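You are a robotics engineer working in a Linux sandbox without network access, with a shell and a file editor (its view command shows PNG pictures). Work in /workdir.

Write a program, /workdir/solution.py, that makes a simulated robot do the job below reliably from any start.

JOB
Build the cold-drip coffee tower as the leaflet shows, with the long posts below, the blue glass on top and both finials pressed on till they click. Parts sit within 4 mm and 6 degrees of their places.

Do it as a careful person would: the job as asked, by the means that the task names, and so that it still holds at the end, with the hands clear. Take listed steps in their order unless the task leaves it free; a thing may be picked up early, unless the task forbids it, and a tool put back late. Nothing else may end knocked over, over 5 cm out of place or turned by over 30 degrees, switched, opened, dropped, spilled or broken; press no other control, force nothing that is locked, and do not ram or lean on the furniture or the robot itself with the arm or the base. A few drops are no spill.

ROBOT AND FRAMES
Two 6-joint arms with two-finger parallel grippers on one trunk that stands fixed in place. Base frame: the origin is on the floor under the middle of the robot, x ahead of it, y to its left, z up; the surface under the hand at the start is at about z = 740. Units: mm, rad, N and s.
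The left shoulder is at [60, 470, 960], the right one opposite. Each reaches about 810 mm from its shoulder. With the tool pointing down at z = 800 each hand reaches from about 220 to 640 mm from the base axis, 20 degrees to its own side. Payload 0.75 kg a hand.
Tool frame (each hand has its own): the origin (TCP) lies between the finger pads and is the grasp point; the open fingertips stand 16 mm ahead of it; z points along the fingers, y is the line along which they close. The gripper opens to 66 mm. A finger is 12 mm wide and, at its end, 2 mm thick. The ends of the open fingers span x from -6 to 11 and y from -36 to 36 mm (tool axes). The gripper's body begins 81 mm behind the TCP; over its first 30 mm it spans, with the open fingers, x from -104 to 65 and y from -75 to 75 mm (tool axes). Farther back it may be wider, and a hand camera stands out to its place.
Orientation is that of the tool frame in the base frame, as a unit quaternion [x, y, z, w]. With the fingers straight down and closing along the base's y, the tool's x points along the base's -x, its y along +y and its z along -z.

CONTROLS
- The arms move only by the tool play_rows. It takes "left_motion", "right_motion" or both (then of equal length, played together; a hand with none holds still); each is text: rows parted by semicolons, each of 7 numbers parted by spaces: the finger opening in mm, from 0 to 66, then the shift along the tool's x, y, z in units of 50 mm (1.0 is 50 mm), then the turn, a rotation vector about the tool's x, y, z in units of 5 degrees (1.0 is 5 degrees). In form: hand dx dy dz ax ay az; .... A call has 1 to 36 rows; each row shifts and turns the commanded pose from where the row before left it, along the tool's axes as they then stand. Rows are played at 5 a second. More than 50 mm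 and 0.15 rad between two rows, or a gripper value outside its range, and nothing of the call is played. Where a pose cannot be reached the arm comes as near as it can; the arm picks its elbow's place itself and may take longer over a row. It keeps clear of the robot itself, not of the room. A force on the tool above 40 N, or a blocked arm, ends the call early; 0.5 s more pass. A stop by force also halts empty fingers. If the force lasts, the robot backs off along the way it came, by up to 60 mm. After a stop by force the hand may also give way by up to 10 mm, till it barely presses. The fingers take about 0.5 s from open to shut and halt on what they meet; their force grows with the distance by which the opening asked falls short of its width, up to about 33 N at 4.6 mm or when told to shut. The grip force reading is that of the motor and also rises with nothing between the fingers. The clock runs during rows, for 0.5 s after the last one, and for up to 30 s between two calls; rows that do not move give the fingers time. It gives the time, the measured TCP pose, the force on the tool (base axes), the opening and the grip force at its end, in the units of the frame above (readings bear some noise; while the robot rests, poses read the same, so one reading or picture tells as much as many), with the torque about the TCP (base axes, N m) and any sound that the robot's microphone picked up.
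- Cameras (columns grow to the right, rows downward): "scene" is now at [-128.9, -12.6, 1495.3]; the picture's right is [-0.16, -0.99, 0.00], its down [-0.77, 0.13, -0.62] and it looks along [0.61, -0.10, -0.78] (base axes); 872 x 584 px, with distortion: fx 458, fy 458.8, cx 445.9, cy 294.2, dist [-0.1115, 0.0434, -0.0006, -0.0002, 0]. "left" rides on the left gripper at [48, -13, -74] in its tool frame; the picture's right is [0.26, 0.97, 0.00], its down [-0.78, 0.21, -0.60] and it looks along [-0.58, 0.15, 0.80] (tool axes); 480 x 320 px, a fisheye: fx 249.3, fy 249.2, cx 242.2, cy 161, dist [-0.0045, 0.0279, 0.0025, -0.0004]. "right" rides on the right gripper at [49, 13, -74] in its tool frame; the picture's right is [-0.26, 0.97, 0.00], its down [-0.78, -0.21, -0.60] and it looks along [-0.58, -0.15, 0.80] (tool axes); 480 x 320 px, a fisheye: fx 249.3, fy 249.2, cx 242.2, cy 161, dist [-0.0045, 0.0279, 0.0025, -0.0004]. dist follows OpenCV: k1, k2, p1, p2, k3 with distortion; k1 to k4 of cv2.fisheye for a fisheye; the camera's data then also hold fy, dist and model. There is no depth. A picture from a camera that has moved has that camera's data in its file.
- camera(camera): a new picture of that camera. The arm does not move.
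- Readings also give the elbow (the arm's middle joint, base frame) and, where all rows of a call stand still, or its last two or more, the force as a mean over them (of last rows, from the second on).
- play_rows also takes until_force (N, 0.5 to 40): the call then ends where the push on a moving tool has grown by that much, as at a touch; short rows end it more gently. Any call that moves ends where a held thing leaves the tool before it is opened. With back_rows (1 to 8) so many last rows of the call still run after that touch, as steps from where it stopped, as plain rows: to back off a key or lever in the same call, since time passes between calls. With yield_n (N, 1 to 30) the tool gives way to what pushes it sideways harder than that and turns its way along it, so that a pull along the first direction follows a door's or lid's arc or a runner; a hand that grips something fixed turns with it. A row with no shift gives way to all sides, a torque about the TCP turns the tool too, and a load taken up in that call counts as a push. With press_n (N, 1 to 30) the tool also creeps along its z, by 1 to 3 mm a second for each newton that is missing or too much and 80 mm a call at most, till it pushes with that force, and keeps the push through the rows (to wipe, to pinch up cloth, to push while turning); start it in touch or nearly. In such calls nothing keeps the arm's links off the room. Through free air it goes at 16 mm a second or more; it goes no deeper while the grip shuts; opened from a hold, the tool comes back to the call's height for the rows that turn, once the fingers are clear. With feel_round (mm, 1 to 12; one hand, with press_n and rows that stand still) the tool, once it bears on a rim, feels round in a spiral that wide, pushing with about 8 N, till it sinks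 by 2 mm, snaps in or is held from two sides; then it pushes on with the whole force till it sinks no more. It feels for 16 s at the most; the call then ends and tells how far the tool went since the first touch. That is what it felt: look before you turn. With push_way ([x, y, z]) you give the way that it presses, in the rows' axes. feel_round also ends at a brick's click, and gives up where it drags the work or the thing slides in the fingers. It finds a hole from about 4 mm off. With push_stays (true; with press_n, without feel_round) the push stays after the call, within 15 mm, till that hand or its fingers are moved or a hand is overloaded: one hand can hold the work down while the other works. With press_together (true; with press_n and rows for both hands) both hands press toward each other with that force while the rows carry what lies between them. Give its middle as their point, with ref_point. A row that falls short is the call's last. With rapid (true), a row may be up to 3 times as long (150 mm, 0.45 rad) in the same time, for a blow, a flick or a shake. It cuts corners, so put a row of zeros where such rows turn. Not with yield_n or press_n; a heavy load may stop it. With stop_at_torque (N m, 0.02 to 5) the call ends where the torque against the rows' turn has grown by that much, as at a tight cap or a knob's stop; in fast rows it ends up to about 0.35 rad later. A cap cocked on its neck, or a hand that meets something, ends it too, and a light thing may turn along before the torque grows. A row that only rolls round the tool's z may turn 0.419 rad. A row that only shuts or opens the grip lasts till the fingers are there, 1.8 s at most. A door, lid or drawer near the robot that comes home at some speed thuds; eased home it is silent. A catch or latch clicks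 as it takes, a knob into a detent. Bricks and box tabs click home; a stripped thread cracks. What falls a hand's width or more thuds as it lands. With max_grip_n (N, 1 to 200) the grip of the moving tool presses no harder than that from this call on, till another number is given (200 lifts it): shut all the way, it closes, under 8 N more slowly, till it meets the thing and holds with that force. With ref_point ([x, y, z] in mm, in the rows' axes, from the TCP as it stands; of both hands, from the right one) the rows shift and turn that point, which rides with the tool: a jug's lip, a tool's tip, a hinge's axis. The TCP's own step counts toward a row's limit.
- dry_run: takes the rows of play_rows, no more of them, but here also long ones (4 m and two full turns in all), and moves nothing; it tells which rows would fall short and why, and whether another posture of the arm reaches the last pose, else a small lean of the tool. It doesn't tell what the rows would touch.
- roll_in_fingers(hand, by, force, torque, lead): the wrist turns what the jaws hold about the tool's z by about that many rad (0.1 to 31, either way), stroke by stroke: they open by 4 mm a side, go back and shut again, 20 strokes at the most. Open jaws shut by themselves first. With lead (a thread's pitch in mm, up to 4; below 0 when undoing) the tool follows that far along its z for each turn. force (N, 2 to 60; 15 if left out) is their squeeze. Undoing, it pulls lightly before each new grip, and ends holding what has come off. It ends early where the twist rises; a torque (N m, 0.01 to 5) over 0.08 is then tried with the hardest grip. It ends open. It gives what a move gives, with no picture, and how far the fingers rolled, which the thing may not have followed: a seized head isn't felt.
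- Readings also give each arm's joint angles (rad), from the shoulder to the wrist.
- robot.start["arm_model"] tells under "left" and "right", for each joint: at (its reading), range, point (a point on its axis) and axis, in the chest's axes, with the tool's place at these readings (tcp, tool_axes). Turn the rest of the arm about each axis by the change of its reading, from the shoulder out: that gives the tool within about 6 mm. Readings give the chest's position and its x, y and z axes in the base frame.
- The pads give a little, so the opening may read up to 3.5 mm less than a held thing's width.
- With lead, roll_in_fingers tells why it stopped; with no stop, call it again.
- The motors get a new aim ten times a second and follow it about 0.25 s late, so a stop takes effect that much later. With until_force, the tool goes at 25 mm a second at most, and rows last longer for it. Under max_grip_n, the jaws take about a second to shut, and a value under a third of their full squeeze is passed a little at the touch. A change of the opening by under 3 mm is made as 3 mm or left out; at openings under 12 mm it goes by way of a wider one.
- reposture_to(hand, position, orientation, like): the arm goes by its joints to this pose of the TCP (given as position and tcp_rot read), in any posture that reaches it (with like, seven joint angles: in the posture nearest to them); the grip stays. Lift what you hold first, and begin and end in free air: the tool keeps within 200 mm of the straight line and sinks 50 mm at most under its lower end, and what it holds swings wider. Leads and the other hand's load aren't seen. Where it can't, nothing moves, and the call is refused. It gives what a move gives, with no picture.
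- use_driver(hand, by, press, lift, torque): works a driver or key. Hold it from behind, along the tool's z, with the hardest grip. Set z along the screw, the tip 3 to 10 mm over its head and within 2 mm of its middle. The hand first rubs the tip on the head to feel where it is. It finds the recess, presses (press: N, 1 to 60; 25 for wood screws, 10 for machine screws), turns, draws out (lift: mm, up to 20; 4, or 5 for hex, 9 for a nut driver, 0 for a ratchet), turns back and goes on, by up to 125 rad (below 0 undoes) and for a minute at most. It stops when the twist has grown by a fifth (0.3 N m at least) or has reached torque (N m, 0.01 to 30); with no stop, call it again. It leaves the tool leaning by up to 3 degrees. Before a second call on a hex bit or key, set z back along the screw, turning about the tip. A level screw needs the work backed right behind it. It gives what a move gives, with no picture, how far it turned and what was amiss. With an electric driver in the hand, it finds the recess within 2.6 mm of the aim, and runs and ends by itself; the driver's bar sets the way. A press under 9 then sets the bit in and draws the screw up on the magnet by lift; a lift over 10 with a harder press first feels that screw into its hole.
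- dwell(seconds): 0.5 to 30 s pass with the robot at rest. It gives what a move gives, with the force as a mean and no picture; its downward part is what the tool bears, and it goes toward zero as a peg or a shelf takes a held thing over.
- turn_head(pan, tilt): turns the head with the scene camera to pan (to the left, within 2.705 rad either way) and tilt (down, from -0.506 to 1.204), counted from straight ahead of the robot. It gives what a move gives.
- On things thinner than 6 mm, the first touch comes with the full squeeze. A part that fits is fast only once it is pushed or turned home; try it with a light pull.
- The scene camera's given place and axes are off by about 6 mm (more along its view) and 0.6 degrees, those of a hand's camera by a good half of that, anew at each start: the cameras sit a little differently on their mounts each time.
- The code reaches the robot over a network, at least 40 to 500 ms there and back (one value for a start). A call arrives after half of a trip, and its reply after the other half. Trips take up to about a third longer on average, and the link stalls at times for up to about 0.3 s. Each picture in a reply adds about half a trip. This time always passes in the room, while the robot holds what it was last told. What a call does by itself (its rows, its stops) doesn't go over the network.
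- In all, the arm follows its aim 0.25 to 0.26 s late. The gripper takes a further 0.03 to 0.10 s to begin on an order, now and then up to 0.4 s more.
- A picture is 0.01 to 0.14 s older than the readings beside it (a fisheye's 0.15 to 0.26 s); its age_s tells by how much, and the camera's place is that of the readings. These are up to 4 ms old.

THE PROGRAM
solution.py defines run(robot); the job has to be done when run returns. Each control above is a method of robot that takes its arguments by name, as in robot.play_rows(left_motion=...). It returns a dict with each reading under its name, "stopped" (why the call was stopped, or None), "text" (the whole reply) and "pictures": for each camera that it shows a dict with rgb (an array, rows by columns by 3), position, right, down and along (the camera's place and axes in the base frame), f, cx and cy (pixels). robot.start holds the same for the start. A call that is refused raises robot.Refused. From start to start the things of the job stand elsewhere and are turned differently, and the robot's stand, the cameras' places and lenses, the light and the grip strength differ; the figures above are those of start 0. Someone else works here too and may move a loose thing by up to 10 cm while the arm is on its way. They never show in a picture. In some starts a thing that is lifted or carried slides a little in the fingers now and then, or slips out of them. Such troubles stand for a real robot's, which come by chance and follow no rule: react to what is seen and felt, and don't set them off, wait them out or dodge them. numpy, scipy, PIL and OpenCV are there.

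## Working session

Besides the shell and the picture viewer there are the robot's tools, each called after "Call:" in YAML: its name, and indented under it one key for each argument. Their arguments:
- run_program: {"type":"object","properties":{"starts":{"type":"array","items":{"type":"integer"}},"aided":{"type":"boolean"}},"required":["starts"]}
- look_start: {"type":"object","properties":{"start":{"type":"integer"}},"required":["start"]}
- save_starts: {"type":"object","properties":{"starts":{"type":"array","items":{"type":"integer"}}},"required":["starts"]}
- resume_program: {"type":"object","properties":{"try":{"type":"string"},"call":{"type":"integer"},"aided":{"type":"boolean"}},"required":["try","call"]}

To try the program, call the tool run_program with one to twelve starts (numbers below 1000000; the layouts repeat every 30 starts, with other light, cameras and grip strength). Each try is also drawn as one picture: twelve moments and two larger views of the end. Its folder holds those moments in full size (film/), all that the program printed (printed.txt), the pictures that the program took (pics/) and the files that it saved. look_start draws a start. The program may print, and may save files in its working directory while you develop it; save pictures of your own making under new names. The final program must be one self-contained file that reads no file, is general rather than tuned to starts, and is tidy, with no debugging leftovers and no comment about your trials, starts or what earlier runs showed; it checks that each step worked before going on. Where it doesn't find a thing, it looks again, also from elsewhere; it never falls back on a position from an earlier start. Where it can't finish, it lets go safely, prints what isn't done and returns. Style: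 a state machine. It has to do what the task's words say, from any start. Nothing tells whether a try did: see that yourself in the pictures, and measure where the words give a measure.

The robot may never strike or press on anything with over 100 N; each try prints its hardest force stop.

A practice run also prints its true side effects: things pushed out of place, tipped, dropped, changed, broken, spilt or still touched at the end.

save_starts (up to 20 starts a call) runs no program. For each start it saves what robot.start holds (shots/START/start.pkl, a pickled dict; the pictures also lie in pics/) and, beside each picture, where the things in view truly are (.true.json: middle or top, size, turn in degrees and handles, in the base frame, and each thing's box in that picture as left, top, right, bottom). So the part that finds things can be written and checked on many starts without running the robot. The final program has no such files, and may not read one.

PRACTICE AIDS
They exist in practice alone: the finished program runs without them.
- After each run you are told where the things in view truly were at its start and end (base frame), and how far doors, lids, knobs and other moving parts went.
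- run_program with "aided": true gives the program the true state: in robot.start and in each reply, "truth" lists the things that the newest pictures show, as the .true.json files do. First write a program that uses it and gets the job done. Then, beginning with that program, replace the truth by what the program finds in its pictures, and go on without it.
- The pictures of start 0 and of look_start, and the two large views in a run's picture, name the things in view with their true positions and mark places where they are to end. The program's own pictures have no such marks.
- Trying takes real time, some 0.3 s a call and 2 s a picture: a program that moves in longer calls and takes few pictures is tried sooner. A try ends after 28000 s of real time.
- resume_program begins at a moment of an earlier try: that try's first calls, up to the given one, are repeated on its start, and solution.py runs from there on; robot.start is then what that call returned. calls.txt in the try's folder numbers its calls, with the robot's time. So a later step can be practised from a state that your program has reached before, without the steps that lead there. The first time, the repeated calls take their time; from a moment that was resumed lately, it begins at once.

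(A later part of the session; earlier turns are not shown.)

```bash
cd /workdir && cat dev/tail.py dev/common.py dev/ed.py dev/rp.py; ls dev runs
```

```text
# ======== development only
import pickle,time,os,traceback
np.set_printoptions(precision=1,suppress=True,linewidth=200)
OUT=open('out.txt','w')
def say(*a): _print(*a,file=OUT,flush=True)
_print=print
def print(*a): _print(*a);say('##',*a)
class Proxy:
    def __init__(s,robot):
        s.robot=robot;s.start=robot.start;s.Refused=robot.Refused;s.n=0;s.truth=None;s.clock=0;s.last=None
    def __getattr__(s,name):
        def call(**k):
            r=getattr(s.robot,name)(**k);s.n+=1
            if r.get('truth') is not None: s.truth=r['truth']
            s.clock=r.get('clock',s.clock)
            if name!='camera': s.last=r
            ex={a:v for a,v in r.items() if not a.startswith(('left_','right_','chest','head','text','truth','pictures','clock','stops so','taken')) and 'allow' not in a and v is not None}
            if ex: say('   extra',s.n,ex)
            return r
        return call
def state_of(j):
    w=j.world;B=w.parts+w.arms;ix=lambda b:None if b is None else B.index(b);pr=lambda p:None if p is None else (p.p,p.R)
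    return dict(mean=w.belief.mean.copy(),cov=w.belief.cov.copy(),parts=[(pr(p.anchor),ix(p.carrier)) for p in w.parts],
        arms=[(a.q,a.opening,ix(a.held),a.calibrated,pr(a.camera.mount),a.camera.white) for a in w.arms],head=(pr(w.head.given),w.head.white),floor=w.floor,
        built=[ix(p) for p in j.tower.built],servos=[(pr(v.aim),v.grip,v.way,(v.lag.belief.mean.copy(),v.lag.belief.cov.copy())) for v in j.servos.values()],
        job=(ix(j.part),ix(j.arm),j.hold and HOLDS[j.part.kind].index(j.hold),pr(j.stop),pr(j.spin),j.side))
def restore(j,S):
    w=j.world;B=w.parts+w.arms;ob=lambda i:None if i is None else B[i];po=lambda p:None if p is None else Pose(*p)
    w.belief.mean,w.belief.cov=S['mean'].copy(),S['cov'].copy();w.floor=S['floor']
    for p,(a,c) in zip(w.parts,S['parts']): p.anchor,p.carrier=po(a),ob(c)
    for a,(q,o,h,c,m,wh) in zip(w.arms,S['arms']): a.q,a.opening,a.held,a.calibrated,a.camera.mount,a.camera.white=q,o,ob(h),c,po(m),wh
    w.head.given,w.head.white=po(S['head'][0]),S['head'][1];j.tower.built=[ob(i) for i in S['built']]
    for v,(a,g,way,lead) in zip(j.servos.values(),S['servos']): v.aim,v.grip,v.way,(v.lag.belief.mean,v.lag.belief.cov)=po(a),g,way,lead
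    p,a,h,st,sp,j.side=S['job'];j.part,j.arm,j.stop,j.spin=ob(p),ob(a),po(st),po(sp);j.hold=None if h is None else HOLDS[j.part.kind][h]
    if 'backdrop' in S: w.backdrop,w.bare_table=S['backdrop'],S['bare']
def keep(name,obj):
    os.makedirs('dump',exist_ok=True);pickle.dump(obj,open('dump/'+name+'.pkl','wb'))
STATES='survey take_stock comb look_ahead choose approach grasp carry set_down align insert withdraw press release inspect recover finish'.split()
_follow=Servo.follow
MOVES=[]
_send=Servo.send
def send(s,poses,**k):
    q0=s.arm.q.copy();a0=s.aim
    try: _send(s,poses,**k)
    finally: MOVES.append(dict(n=s.robot.n,arm=s.arm.name,q0=q0,q=s.arm.q.copy(),aim0=(a0.p,a0.R),poses=[(p.p,p.R) for p in poses],way=s.way.copy(),held=s.arm.held and s.arm.held.kind,opt=k,F=s.reply.get(s.arm.name+'_wrist_force'),T=s.reply.get(s.arm.name+'_wrist_torque')))
Servo.send=send
def follow(s,postures,*a,**k):
    try: _follow(s,postures,*a,**k)
    finally:
        MOVES[-1]['goal']=postures[-1];want=s.arm.tool(postures[-1]);r=s.reply;h=s.arm.name
        say('   %d %.0fs mv %s to %s err %s dq %s F %s w %.1f g %.0f'%(s.robot.n,s.robot.clock,h[0].upper(),want.p.round(),s.arm.pose.p-want.p,((s.arm.q-postures[-1])*1e3).round().astype(int),np.round(r.get(h+'_wrist_force',0)).astype(int),s.arm.opening,s.arm.squeeze))
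Servo.follow=follow
class Dev(Job):
    def __init__(s,robot):
        super().__init__(robot)
        for n in STATES+[n for n in MORE if hasattr(s,n)]:
            if hasattr(s,n): setattr(s,n,s.wrap(n,getattr(s,n)))
    def wrap(s,n,f):
        def g():
            if len(s.tower.built)>=STOP_AT and n=='take_stock': return None
            info=''
            if n=='approach': info='%s %s pitch %.0f w %.0f side %s stop %s at %s'%(s.part.kind,s.arm.name,np.degrees(np.arccos(-s.hold.tool.R[2,2])),s.hold.width,s.side,s.stop and s.stop.p,s.part.pose.p)
            say('%s [%d] call %d t %.0f real %.0f %s'%(n.upper(),len(s.tower.built),s.robot.n,s.robot.clock,time.time()-T0,info))
            keep('s%03d_%s'%(s.robot.n,n),dict(state_of(s),backdrop=s.world.backdrop,bare=s.world.bare_table))
            r=f()
            if n=='survey':
                for a in s.world.arms: say('  ',a.name,'offsets',s.world.belief.mean[a.offsets]*1e3,'pad',a.pad)
                say('  ',[(p.kind[:5],p.pose.p[:2].round().tolist()) if p.known else p.kind for p in s.world.parts])
            if n=='inspect': say('   seated',s.part.kind,s.part.local.p-s.tower_place.p,'lean %.1f'%np.degrees(s.part.local.lean))
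            return r
        return g
    def let_go(s,*a,**k):
        s.tower_place=s.tower.place(s.side or 0);return super().let_go(*a,**k)
    def snap(s,cam):
        S=state_of(s);v=super().snap(cam);keep('v%03d'%s.robot.n,dict(S,cam=cam.name,truth=s.robot.truth));return v
    def look(s,cam,*a,**k):
        v,sh=super().look(cam,*a,**k);n=s.robot.n;p=s.part;t=''
        if p is not None and p.known:
            t='%s %d'%(p.kind[:5],100*sh.get(p,-.01))
            if p.carrier in s.world.arms and s.spin is not None and len(s.tower.built)<13:
                g=s.goal();M=p.motion()-s.world.base.motion();M=lever(-p.pose.p)@M;sg=np.sqrt(np.diag(M@s.world.belief.cov@M.T))
                t+=' off %s (%.1f) sig %s lean %.1f inhand %s'%(p.pose.p-g.p,offset_of(p,p.pose,g)[0],sg[:3],np.degrees(p.pose.lean),(p.local*s.hold.tool).p if p.kind=='bridge' else p.local.out((0,0,STYLES[p.kind].height))-s.arm.pad)
            T=[u for u in s.robot.truth or [] if NAMES.get(u['name'])==p.kind]
            if T:
                c=p.pose.out(p.shape.middle);u=min(T,key=lambda u:length(u['centre']-c));t+=' | err %s tilt %s'%(c-u['centre'],u['tilt'])
        bad={b:x for b,x in sh.items() if x<.6}
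        say('   %d look %s %s | mean %d of %d %s'%(n,cam.name[0].upper(),t,100*np.mean(list(sh.values()) or [0]),len(sh),fmt(bad)))
        if OVERLAYS: os.makedirs('ov',exist_ok=True);cv2.imwrite('ov/%03d.jpg'%n,overlay(s.world,v,cam,1 if cam.name=='scene' else 2,str(n)),[1,88])
        return v,sh
MORE=[];STOP_AT=99;OVERLAYS=True;RESUME=None;T0=time.time()
def run(robot):
    try:
        p=Proxy(robot)
        if RESUME:
            d,name=RESUME;p.start=pickle.load(open('/workdir/runs/%s/dump/start.pkl'%d,'rb'));j=Dev(p);p.n=int(name[1:4]);restore(j,pickle.load(open('/workdir/runs/%s/dump/%s.pkl'%(d,name),'rb')))
            j.survey=getattr(j,name[5:]);j.tower_place=j.tower.place(j.side or 0)
        else: j=Dev(p)
        keep('start',p.start);j.run()
    except Exception: say(traceback.format_exc());raise
    finally: keep('moves',MOVES)
    say('END real %.0f'%(time.time()-T0),os.getcwd(),os.path.exists('/workdir/src'))
np.set_printoptions(precision=2,suppress=True,linewidth=200)
NAMES={'iron tower base':'base','long post':'long post','short post':'short post','wooden bridge':'bridge','small carafe':'carafe','amber brewing glass':'amber glass','stemmed filter':'filter','blue water glass':'blue glass','wooden lid':'lid','brass finial':'finial','peg board':'board'}
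def overlay(w,view,cam,sc=2,text=''):
    o=w.outlines(view,cam,w.bodies());res,q=o.search(view,2) if len(o.owner) else ([],[])
    im=cv2.resize(np.clip(255*(view.rgb[...,::-1]/255)**.8,0,255).astype(np.uint8),None,fx=sc,fy=sc,interpolation=cv2.INTER_CUBIC)
    for i,p in enumerate(o.pixels):
        c=(0,255,0) if abs(res[i])<1.1 and q[i]>.2 else (0,0,255)
        cv2.circle(im,tuple(np.rint(((p+.5)*sc-.5)*4).astype(int)),3,c,-1,cv2.LINE_AA,2)
    if cam.name!='scene': im=im[::-1,::-1].copy()
    cv2.putText(im,text,(3,14),0,.5,(255,0,255),1)
    return im
def fmt(sh): return ' '.join('%s:%d'%(b.kind[:5].replace(' ',''),v*100) for b,v in sh.items())
def sub(p,a,b,n=1):
    p='/workdir/'+p;s=open(p).read(); assert s.count(a)>=1,(p,a); open(p,'w').write(s.replace(a,b) if n==0 else s.replace(a,b,n))
def between(p,a,b,new):
    p='/workdir/'+p;s=open(p).read();i=s.index(a);j=s.index(b,i) if b else len(s);open(p,'w').write(s[:i]+new+s[j:])
M,SH,PA,V,B,W,P,D,J=('src/%s.py'%n for n in '10_math 20_shapes 25_parts 30_view 40_bodies 45_world 50_plan 55_drive 60_job'.split())
from lib import *
_t=open('/workdir/dev/tail.py').read();exec(_t[_t.index('def state_of'):_t.index('def keep')])
def rundir(r): return sorted(glob.glob('/workdir/runs/%03d_start%s'%(int(str(r).split('_')[0]),(str(r).split('_')+['*'])[1])))[0]
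def picture(d,n):
    f=[f for f in sorted(glob.glob(d+'/pics/*.png')) if '/000_' not in f][::-1][[int(f[-7:-4]) for f in sorted(glob.glob(d+'/dump/v*.pkl'))][::-1].index(n)];p=json.load(open(f[:-3]+'json'));p['rgb']=cv2.imread(f)[...,::-1].copy();return p
class Dummy:
    def __init__(s,st): s.start=st
def at(r,n):
    """job, camera, view as they were just before picture n was fitted"""
    d=rundir(r);j=Job(Dummy(pickle.load(open(d+'/dump/start.pkl','rb'))));S=pickle.load(open(d+'/dump/v%03d.pkl'%n,'rb'));restore(j,S);w=j.world
    c={c.name:c for c in [w.head]+[a.camera for a in w.arms]}[S['cam']];j.truth=S['truth']
    return j,c,w.open_view(c,picture(d,n))
def views(r): return [int(f[-7:-4]) for f in sorted(glob.glob(rundir(r)+'/dump/v*.pkl'))]
dev:
ba.pkl
ba.py
cal.pkl
cal.py
cal2.py
common.py
diag.py
e1.py
e2.py
e3.py
e4.py
e5.py
e6.py
ed.py
fake.py
fing.pkl
fing.py
fing2.py
head0.py
head1.py
kin.py
lib.py
mv.py
pal.py
pal0.npy
rect.py
rp.py
sv.py
t1.py
t10.py
t11.py
t12.py
t2.py
t3.py
t4.py
t5.py
t6.py
t7.py
t8.py
t9.py
tail.py

runs:
002_start1
004_start0
005_start0
006_start0
007_start0
008_start0
009_start0
010_start0
010_start21
010_start3
010_start8
011_start0
011_start5
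012_start8
013_start19
014_start19
015_start19
016_start19
017_start19
018_start19
```

```bash
cd /workdir && cat dev/t10.py dev/t12.py dev/mv.py dev/e6.py; cut -c1-200 runs/017_start19/out.txt | grep -v '^LOOK_AH\|^CHOOSE\|^TAKE_ST' | tail -90
```

```text
from mv import *
np.set_printoptions(precision=1,suppress=True,linewidth=220,formatter={'float':lambda v:'%5.1f'%v})
st,LOG=pickle.load(open(rundir(18)+'/log.pkl','rb'));w=World(st)
def refine(arm,r):
    q=np.delete(np.array(r[arm.name+'_joint angles']),2);tool,pts,ax=arm.ideal(q)
    J=np.cross(ax,tool.p-pts).T;return q+J.T@np.linalg.solve(J@J.T+200**2*np.eye(3),np.array(r[arm.name+'_position'])-tool.p)
def data(arm):
    rp=arm.read_pose;A0=Pose(rp.p+(0,0,8),np.diag([-1.,1,-1]))
    def conv(X): return [(t,arm.joints(X*arm.ideal(P[arm.name][-1])[0],P[arm.name][-1]),refine(arm,r),P[arm.name],r) for t,P,r in LOG]
    return conv(A0*rp.inverse())
if __name__=='__main__':
  for arm in w.arms[:1]:
    print(arm.read_pose.p,LOG[0][1][arm.name][-1]);last=None
    for t,a,q,P,r in data(arm)[:100]:
        if last is not None: print('%-5s%d da'%(t,len(P)),(a-last[0])*1e3,'dq',(q-last[1])*1e3,'lead',(a-q)*1e3,np.array(r[arm.name+'_wrist_force']),np.array(r[arm.name+'_wrist_torque'])*10)
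        last=a,q
from t10 import *
from scipy.optimize import minimize
def seqs():
    S=[]
    for arm in w.arms:
        D=data(arm);L=[];last=D[0][2]
        for i in range(1,len(D)-1):
            t,a,q,P,r=D[i]
            if t=='rnd':
                q=D[i+1][2];L.append((arm.ideal(a)[0],q,last,0.));last=q
            elif D[i+1][0]=='rnd': last=q
        S.append((arm,L[:45]))
    st=pickle.load(open(rundir(16)+'/dump/start.pkl','rb'));M=load([16,17])
    for name in('left','right'):
        arm,C=chain(M,name,st);L=[];last=C[0]['q0']
        for m in C:
            if 'goal' in m: L.append((m['P'][-1],m['q'],last,STYLES[m['held']].mass if m['held'] else 0.,m['way']))
            last=m['q']
        S.append((arm,L))
    return S
S=seqs();PRE=[]
for arm,L in S:
    lag=Lag(arm);P=[];way=np.zeros(6)
    for aim,q,last,mass,*wy in L:
        way=wy[0] if wy else np.clip(way+(q-last)/.002,-1,1)
        qa=arm.joints(aim,q);tool,pts,ax=arm.ideal(q);J=np.c_[np.cross(ax,tool.p-pts),ax].T
        P.append((lag.rates(q,way),q-qa,way,span(q,last),mass,J,q,np.abs(q-last)))
    PRE.append((arm,P))
def evaluate(p,verbose=False,priors=None):
    d0,d1,n0,n1,sp,sr,aimd=np.exp(p);nll=0;E=[]
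    for arm,P in PRE:
        b=Lag(arm).belief;m,C=b.mean.copy(),b.cov.copy();C[:6,:6]*=1;C[:6,:6]+=lever(arm.read_pose.p)@np.diag([9,9,9,1e-4,1e-4,1e-4])@lever(arm.read_pose.p).T
        if priors is not None: m[6:15]=np.array(priors)/1000
        for k,(H,y,way,trav,mass,J,q,mv) in enumerate(P):
            m[19]=mass;f=min(1,trav/300);C[20:,20:]+=np.eye(6)*(1e-3*(d0+d1*f))**2
            Ji=np.linalg.inv(J);X=Ji@np.diag([sp**2]*3+[(sr*1e-3)**2]*3)@Ji.T
            Lv=lever(arm.ideal(q)[0].p);C[:6,:6]+=aimd**2*Lv@np.diag([1]*3+[4e-6]*3)@Lv.T
            R=np.diag((1e-3*(n0+n1*f)+.01*(np.abs(way)<1))**2)+X
            Sg=H@C@H.T+R;r=y-H@m;K=C@H.T@np.linalg.inv(Sg);m+=K@r;C-=K@H@C
            if k>1:
                nll+=.5*np.linalg.slogdet(Sg*1e6)[1]+6*np.log(1+r@np.linalg.solve(Sg,r)/6)
                if trav<80 and k>3: E.append(J[:3]@(r*(np.abs(way)>=1)))
        if verbose: print(m[6:19]*1e3)
    if verbose: E=np.array(E);print('rms',np.sqrt((E**2).mean(0)),'xy median',np.median(np.hypot(*E.T[:2])),nll)
    return nll
np.set_printoptions(formatter={'float':lambda v:'%5.2f'%v})
p0=np.log([.4,1.5,.9,1.5,.01,.01,.001]);evaluate(p0,True)
pr=[2.3,2,2,2,3,2.5,1.6,1.2,7]
f=minimize(lambda p:evaluate(p,False,pr),np.log([.3,1,.9,1,.4,2,.1]),method='Powell',options=dict(maxfev=300,xtol=.05));print(np.exp(f.x));evaluate(f.x,True,pr)
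from rp import *
from scipy.optimize import least_squares
def load(runs):
    M=[]
    for r in runs: M+=pickle.load(open(rundir(r)+'/dump/moves.pkl','rb'))
    return M
def chain(M,name,st):
    w=World(st);arm=[a for a in w.arms if a.name==name][0];M=[m for m in M if m['arm']==name]
    A=Pose(*M[0]['aim0']);out=[]
    for m in M:
        a0=Pose(*m['aim0']).inverse();P=[A*(a0*Pose(*p)) for p in m['poses']];A=P[-1];out.append(dict(m,P=P))
    return arm,out
def grav(arm,q):
    tool, points, axes = arm.ideal(q)
    masses = ((0.79, 0.33 * points[1] + 0.67 * points[2], 2), (0.85, 0.3 * points[2] + 0.7 * points[3], 3),(0.7, (points[3] + tool.p) / 2, 6))
    return sum(9.81e-3 * mass * (np.cross(UP, point - points) * axes).sum(1) * (np.arange(6) < joints) for mass, point, joints in masses)
def tau(arm,m):
    tool,points,axes=arm.ideal(m['q'])
    return np.cross(axes,tool.p-points)@np.array(m['F'])/1000+axes@np.array(m['T'])
if __name__=='__main__':
    st=pickle.load(open(rundir(16)+'/dump/start.pkl','rb'))
    M=load([16,17]);arm,C=chain(M,'left',st)
    def res(x):
        X=Pose((500,0,900)).nudged(x[:6]*[1,1,1,.002,.002,.002])*Pose((-500,0,-900));R=[]
        for m in C:
            qa=arm.joints(X*m['P'][-1],m['q']);R.append((qa-m['q'])*1e3+x[6:12]*tau(arm,m)+x[12:18]*grav(arm,m['q']))
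        return np.ravel(R)
    f=least_squares(res,np.zeros(18),loss='soft_l1');print(f.x.reshape(3,6),f.fun.reshape(-1,6).std(0))
    X=Pose((500,0,900)).nudged(f.x[:6]*[1,1,1,.002,.002,.002])*Pose((-500,0,-900))
    np.set_printoptions(precision=1,suppress=True,linewidth=220,formatter={'float':lambda v:'%6.1f'%v})
    for m in C[30:]:
        qa=arm.joints(X*m['P'][-1],m['q'])
        print(m['n'],'%2d'%len(m['P']),'mv',np.clip((m['q']-m['q0'])*1e3,-99,99),'lead',(qa-m['q'])*1e3+f.x[12:18]*grav(arm,m['q']),'way',''.join('+' if v>.9 else '-' if v<-.9 else '.' for v in m['way']),'G',grav(arm,m['q'])[1:5])
import pickle
def run(robot):
    w=World(robot.start);LOG=[];rng=np.random.default_rng(1)
    aim={a.name:a.read_pose for a in w.arms};Q={a.name:a.q.copy() for a in w.arms}
    def play(paths,tag):
        k={}
        for a in w.arms:
            rows=[]
            for q in paths[a.name]:
                pose=a.ideal(q)[0];step=aim[a.name].inverse()*pose;aim[a.name]=pose;Q[a.name]=q
                rows.append(' '.join('%.5f'%v for v in (40,*step.p/50,*turn_vector(step.R)/(5*DEGREE))))
            k[a.name+'_motion']=';'.join(rows)
        r=robot.play_rows(**k);LOG.append((tag,{n:np.array(p) for n,p in paths.items()},{a:v for a,v in r.items() if a not in('pictures','truth')}))
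    def rel(d,n,tag,still=0,ease=False):
        t=np.arange(1,n+1)/n
        if ease: t=(1-np.cos(np.pi*t))/2
        play({h:[Q[h]+d*x for x in np.r_[t,np.ones(still)]] for h in Q},tag)
    goal={}
    for a,p,pitch in zip(w.arms,((520,100,970),(420,-200,950)),(35,10)):
        goal[a.name]=a.joints(Pose(p,heading(a.bearing(p),pitch*DEGREE)))
    play({h:np.linspace(Q[h],goal[h],21)[1:] for h in Q},'go')
    s=np.array([1,1,-1,1,1,-1.])
    rel(-.04*s,4,'pre');rel(.04*s,4,'pre')
    for i in range(3): rel(0*s,1,'rest')
    for sign in (1,-1,1):
        for i in range(6 if sign==1 and len(LOG)<8 else 16): rel(sign*.003*s*[.5,1,1,.7,.7,.7],1,'step')
        for i in range(2): rel(0*s,2,'rest')
    for i in range(70):
        d=rng.choice([-1,1],6)*rng.choice([.008,.015,.03,.05],6)*[1,1.3,1.3,1,1,1]
        d=np.where(np.abs(Q['left']+d-goal['left'])>.07,-d,d)
        rel(d,int(rng.choice([2,4,6])),'rnd',int(rng.choice([0,0,2])),i%2==0)
        rel(0*s,2,'rest')
    pickle.dump((dict(robot.start,pictures={k:dict(v,rgb=v['rgb']) for k,v in robot.start['pictures'].items()}),LOG),open('log.pkl','wb'))
   261 look L short 93 | err [-4.  -7.3  0.4] tilt 0 | mean 92 of 7 
   262 402s mv L to [519. 168. 811.] err [-0.7  0.3 -0.1] dq [ 0 -3  7  0 -7 -3] F [-7  4  2] w 36.3 g 0
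GRASP [7] call 262 t 402 real 663 
   264 405s mv L to [520. 168. 853.] err [ 1.1 -1.1 -0.9] dq [  0   3   0   1 -10  -1] F [ 0  0 -5] w 18.5 g 32
   265 look L short 52 off [ 73.6 149.7 -87.4] (166.8) sig [0.6 0.3 0.5] lean 3.1 inhand [ 0.7 -0.1 -0.6] | err [-5.2 -6.6 -1. ] tilt 1 | mean 83 of 8 short:52
CARRY [7] call 265 t 405 real 675 
   266 408s mv R to [393. -94. 977.] err [1.6 1.5 3.5] dq [  0   0 -11  -5   3   9] F [ 6  4 -1] w 65.9 g 0
   267 411s mv L to [449.  16. 978.] err [-1.1 -0.8  1.8] dq [ 4 -1 -4 -4  4  4] F [-1  1  2] w 18.5 g 33
ALIGN [7] call 267 t 411 real 689 
   268 look L short 44 off [-1.4  0.  41.2] (1.4) sig [0.4 0.4 0.5] lean 0.5 inhand [ 0.6 -0.1 -0.6] | err [-6.4 -5.6 -0.3] tilt 2 | mean 90 of 11 short:44
   269 look R short 87 off [-1.8  0.3 41.2] (1.8) sig [0.3 0.3 0.3] lean 0.3 inhand [ 0.2 -0.  -0.4] | err [-6.2 -5.8  0.7] tilt 2 | mean 88 of 15 finge:28
   270 414s mv L to [448.  16. 967.] err [ 0.3 -1.  -1.5] dq [ 1  7 -7 -1  3  1] F [ 4 -5  3] w 18.5 g 33
   271 look L short 40 off [-1.2 -0.1 25.7] (1.2) sig [0.3 0.3 0.4] lean 0.3 inhand [ 0.1 -0.  -0.4] | err [-5.6 -6.2  0.2] tilt 2 | mean 88 of 10 short:40
   272 look R short 91 off [-1.4  0.1 25.7] (1.4) sig [0.3 0.3 0.3] lean 0.8 inhand [-0.2  0.  -0.3] | err [-5.4 -6.3  0.2] tilt 2 | mean 87 of 15 finge:26
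   273 417s mv L to [448.  16. 960.] err [ 0.3  0.2 -1.2] dq [ 0  5 -5 -2  5 -2] F [  9 -12   0] w 18.5 g 33
   274 look L short 39 off [-0.5  1.  20.7] (1.1) sig [0.3 0.3 0.3] lean 0.2 inhand [-0.2  0.  -0.3] | err [-6.  -6.2  0.2] tilt 2 | mean 88 of 11 short:39
   275 look R short 73 off [-0.7  1.2 20.8] (1.4) sig [0.3 0.3 0.3] lean 0.7 inhand [-0.4  0.  -0.2] | err [-5.9 -6.3 -0.7] tilt 2 | mean 87 of 15 finge:16
   276 420s mv L to [448.  16. 959.] err [-0.5  0.2  0.3] dq [-1 -3  3  4 -1 -4] F [  7 -10   1] w 18.5 g 33
   277 look L short 41 off [-1.5  0.7 20.8] (1.7) sig [0.3 0.3 0.3] lean 0.2 inhand [-0.4  0.  -0.2] | err [-5.9 -6.2 -0.7] tilt 1 | mean 90 of 10 short:41
   278 look R short 74 off [-1.6  0.8 20.9] (1.8) sig [0.2 0.3 0.3] lean 0.4 inhand [-0.5  0.1 -0.1] | err [-5.8 -6.3 -0.6] tilt 1 | mean 87 of 15 finge:8
   279 423s mv L to [448.  16. 960.] err [ 1.3 -0.6 -2.1] dq [ -2   3   3   1 -10  -2] F [ 1 -2  1] w 18.5 g 33
   280 look L short 39 off [ 0.9  0.1 19.4] (0.9) sig [0.3 0.3 0.3] lean 0.3 inhand [-0.5  0.1 -0.1] | err [-5.8 -6.8 -0.1] tilt 0 | mean 89 of 10 short:39
   281 look R short 88 off [ 0.7  0.2 19.4] (0.8) sig [0.2 0.3 0.2] lean 0.1 inhand [-0.6  0.1 -0.1] | err [-5.7 -6.8 -0.1] tilt 0 | mean 88 of 15 finge:25
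INSERT [7] call 281 t 423 real 733 
   282 426s mv L to [448.  16. 949.] err [ 0.6 -0.4 -3.7] dq [ -1   3   8   0 -14   2] F [ 2 -4  2] w 18.5 g 33
   283 look L short 39 off [-0.6  0.6  6.4] (0.9) sig [1.6 1.6 1.1] lean 0.1 inhand [-0.6  0.1 -0.1] | err [-5.  -6.4 -0.1] tilt 0 | mean 88 of 10 short:39
   284 look R short 98 off [-0.4  0.9  6.7] (1.0) sig [0.4 0.6 0.5] lean 0.8 inhand [-1.1  0.1 -0.3] | err [-4.7 -6.6  0.2] tilt 0 | mean 93 of 14 
   285 430s mv L to [447.  17. 937.] err [ 0.4 -0.   0.6] dq [ 0 -1  0 -3 -1  6] F [  8 -10   0] w 18.5 g 33
   286 look L short 31 off [-0.6  0.7 -0.2] (0.9) sig [1.7 1.7 1.2] lean 0.2 inhand [-1.1  0.1 -0.3] | err [-5.3 -6.3  0.3] tilt 1 | mean 87 of 10 short:31
   287 look R short 90 off [-0.4  0.7 -0.1] (0.8) sig [0.5 0.8 0.5] lean 0.2 inhand [-1.1  0.1 -0.3] | err [-5.3 -6.3  0.4] tilt 1 | mean 87 of 15 finge:0
RELEASE [7] call 287 t 430 real 773 
   289 435s mv L to [433.  30. 989.] err [-0.6 -1.   1.3] dq [  1  -6   7   3 -11   0] F [ 3 -2 -2] w 36.6 g 0
INSPECT [7] call 289 t 435 real 782 
   290 look L short 89 | err [-5.3 -6.9  0.5] tilt 0 | mean 87 of 12 filte:53
   291 look R short 92 | err [-5.2 -6.9  0.5] tilt 0 | mean 92 of 15 
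   seated short post [-0.6 -0.  -1. ] lean 0.1
   292 look S short 85 | err [-5.3 -6.9  0.5] tilt 0 | mean 93 of 14 
APPROACH [8] call 292 t 435 real 791 bridge left pitch 30 w 28 side 0 stop None at [315.5 359.9 740. ]
   293 444s mv L to [332. 283. 807.] err [ 0.3  1.7 -0.3] dq [-1 -1  5 -6 -3  1] F [ 1 -2  2] w 44.4 g 0
   294 look L bridg 86 | err [-3.4 -6.2  0. ] tilt 0 | mean 91 of 3 
   295 446s mv L to [329. 297. 781.] err [ 0.8 -0.1  0.7] dq [-1 -1 -2 -1  2 -3] F [ 1 -2  2] w 44.4 g 0
   296 look L bridg 93 | err [-3.4 -6.3  0. ] tilt 0 | mean 96 of 3 
   297 448s mv L to [327. 310. 759.] err [-0.4  0.1  0.1] dq [ 2  0  1 -2  1  6] F [ 2 -4  6] w 44.4 g 0
GRASP [8] call 297 t 448 real 816 
   299 452s mv L to [325. 309. 784.] err [ 0.2 -0.1  0.3] dq [-2  0 -1  3  1  1] F [ 4 -3 -4] w 27.0 g 33
   300 look L bridg 66 off [-198.5  351.8 -183.9] (433.9) sig [0.8 0.8 0.4] lean 1.0 inhand [-88.5  -1.4  49.8] | err [-1.2 -6.6  0.9] tilt 0 | mean 81 of 3 
CARRY [8] call 300 t 452 real 826 
   301 455s mv R to [ 541.  -90. 1002.] err [-1.4 -2.8 -1. ] dq [ -5 -22  49   8 -12 -32] F [-11  -4  -1] w 65.9 g 0
   302 460s mv L to [ 465.   16. 1013.] err [ 0.6 -0.6 -2.5] dq [ -1   0   8   1 -11   5] F [-1  1  1] w 27.0 g 33
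ALIGN [8] call 302 t 460 real 845 
   303 look L bridg 72 off [ 0.3 -0.1 43.4] (0.4) sig [0.6 0.3 0.5] lean 0.3 inhand [-88.4  -1.2  49.9] | err [-5.5 -8.4  0.2] tilt 1 | mean 82 of 9 finge:21
   304 look R bridg 95 off [-0.2 -0.  43.4] (0.3) sig [0.5 0.3 0.3] lean 0.4 inhand [-88.   -1.2  49.8] | err [-5.9 -8.4  1.2] tilt 1 | mean 86 of 10 finge:14
   305 464s mv L to [ 465.   16. 1002.] err [-1.4 -0.7 -5.7] dq [ 2  5  8  3 -4 -2] F [-4  6 -2] w 27.0 g 33
   306 look L bridg 70 off [-1.9 -0.5 28.6] (2.2) sig [0.4 0.3 0.4] lean 0.5 inhand [-88.   -1.2  49.8] | err [-5.5 -7.9  0.4] tilt 1 | mean 89 of 7 
   307 look R bridg 73 off [-1.8 -0.5 28.6] (2.0) sig [0.3 0.3 0.2] lean 0.3 inhand [-88.1  -1.1  49.8] | err [-5.4 -7.9  0.4] tilt 1 | mean 85 of 10 finge:29
   308 466s mv L to [465.  16. 995.] err [ 0.7 -0.6  1.3] dq [ 1  3 -8 -3  3  3] F [ 2 -4  3] w 27.0 g 33
   309 look L bridg 66 off [ 0.3 -0.1 28.1] (0.5) sig [0.4 0.3 0.4] lean 0.2 inhand [-88.1  -1.1  49.8] | err [-5.4 -8.5  0.9] tilt 1 | mean 87 of 8 
   310 look R bridg 66 off [ 0.3 -0.1 28.1] (0.5) sig [0.3 0.3 0.2] lean 0.2 inhand [-88.   -1.1  49.8] | err [-5.4 -8.4  0.9] tilt 1 | mean 85 of 10 finge:33
INSERT [8] call 310 t 466 real 871 
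   311 470s mv L to [466.  16. 984.] err [-0.1 -0.8 -0.2] dq [ 0  3 -4  2  1  1] F [ 4 -7  3] w 27.0 g 33
   312 look L bridg 66 off [-1.6 -0.  16.4] (1.7) sig [0.6 0.3 0.5] lean 0.7 inhand [-87.3  -1.2  49. ] | err [-7.2 -7.4  1.2] tilt 1 | mean 88 of 9 
   313 look R bridg 71 off [-0.6 -0.1 15.8] (0.7) sig [0.3 0.3 0.2] lean 0.3 inhand [-87.9  -1.1  49.5] | err [-6.2 -7.4  1.6] tilt 1 | mean 84 of 10 finge:26
   314 474s mv L to [466.  15. 966.] err [0.8 0.  5.5] dq [ -1  -3 -12   3   9   1] F [ 1 -1  2] w 27.0 g 32
   315 look L bridg 64 off [-0.6  0.2  4.1] (0.7) sig [0.6 0.3 0.4] lean 0.4 inhand [-87.   -1.1  48.7] | err [-7.1 -8.   0.9] tilt 1 | mean 91 of 10 
   316 look R bridg 82 off [0.3 0.2 3.9] (0.4) sig [0.4 0.3 0.2] lean 0.8 inhand [-87.6  -1.1  49. ] | err [-6.3 -7.8  0.7] tilt 1 | mean 83 of 11 finge:29
WITHDRAW [8] call 316 t 474 real 919 
   317 478s mv L to [ 467.   15. 1002.] err [-0.6 -0.  -1.9] dq [-1 -1  6  6 -3  0] F [-5  8 -3] w 27.0 g 33
ALIGN [8] call 317 t 478 real 934 
   318 look L bridg 77 off [-0.4  0.3 32. ] (0.6) sig [0.5 0.3 0.5] lean 0.8 inhand [-87.9  -0.9  49.7] | err [-6.  -6.9  0.8] tilt 1 | mean 92 of 8 
   319 look R bridg 90 off [-0.5  0.2 32.2] (0.7) sig [0.4 0.3 0.2] lean 0.9 inhand [-87.9  -0.9  49.6] | err [-6.2 -7.   1. ] tilt 1 | mean 83 of 11 finge:26
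   320 480s mv L to [ 466.   14. 1002.] err [0.2 0.2 2.7] dq [ 0 -6  4 -2 -4 -3] F [-7 11 -4] w 27.0 g 33
   321 look L bridg 78 off [-0.2 -0.4 36.8] (0.7) sig [0.4 0.3 0.4] lean 0.4 inhand [-87.9  -0.8  49.7] | err [-6.  -7.6  0.6] tilt 1 | mean 95 of 8 
   322 look R bridg 93 off [-0.3 -0.4 36.8] (0.8) sig [0.4 0.3 0.2] lean 0.4 inhand [-87.9  -0.8  49.7] | err [-6.  -7.6  0.6] tilt 1 | mean 86 of 10 finge:34
   323 483s mv L to [465.  14. 995.] err [0.2 0.1 2.6] dq [ 0 -4  0  0 -1 -4] F [ 2 -3  2] w 27.0 g 33
   324 look L bridg 78 off [-0.6 -0.5 29.4] (1.0) sig [0.4 0.3 0.4] lean 0.3 inhand [-87.9  -0.8  49.7] | err [-5.3 -7.7  1.2] tilt 0 | mean 92 of 8 
   325 look R bridg 63 off [-0.5 -0.5 29.2] (0.9) sig [0.3 0.3 0.2] lean 0.3 inhand [-87.9  -0.8  49.7] | err [-5.2 -7.6  1. ] tilt 0 | mean 82 of 11 finge:29
INSERT [8] call 325 t 483 real 957 
   326 487s mv L to [465.  14. 984.] err [ 0.2  0.3 -0. ] dq [ 0 -1  1 -1 -1 -1] F [-2  2  1] w 27.0 g 33
   327 look L bridg 78 off [-0.3  0.4 16.3] (0.6) sig [0.5 0.3 0.4] lean 0.2 inhand [-88.   -0.7  49.8] | err [-5.1 -7.1  1.1] tilt 0 | mean 87 of 10 
   328 look R bridg 63 off [-0.2  0.4 16.1] (0.5) sig [0.4 0.3 0.2] lean 0.3 inhand [-88.   -0.7  49.8] | err [-4.9 -7.1  0.9] tilt 0 | mean 85 of 11 finge:29
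   329 491s mv L to [465.  14. 967.] err [0.4 0.2 2.7] dq [-2 -5  1  3 -2  0] F [ 1 -2  2] w 26.6 g 32
   330 look L bridg 84 off [-0.3  0.1  1.5] (0.4) sig [0.5 0.3 0.4] lean 0.4 inhand [-88.1  -0.7  49.7] | err [-5.  -7.4  0.3] tilt 0 | mean 90 of 10 
   331 look R bridg 80 off [-0.3  0.2  1.5] (0.3) sig [0.4 0.3 0.2] lean 0.5 inhand [-88.   -0.6  49.7] | err [-5.  -7.3  1.3] tilt 0 | mean 86 of 11 finge:29
RELEASE [8] call 331 t 491 real 989 
   333 496s mv L to [ 438.   17. 1016.] err [0.6 0.5 1.9] dq [-2  0 -6  2  5 -1] F [ 2 -4 -2] w 43.7 g 0
INSPECT [8] call 333 t 496 real 998 
   334 look L bridg 82 | err [-5.2 -7.1  0.3] tilt 0 | mean 94 of 10 
   335 look R bridg 76 | err [-5.  -7.   0.3] tilt 0 | mean 90 of 10 
   seated bridge [-0.8  0.3 -0.5] lean 0.1
END real 1003 /workdir/runs/017_start19 True
```

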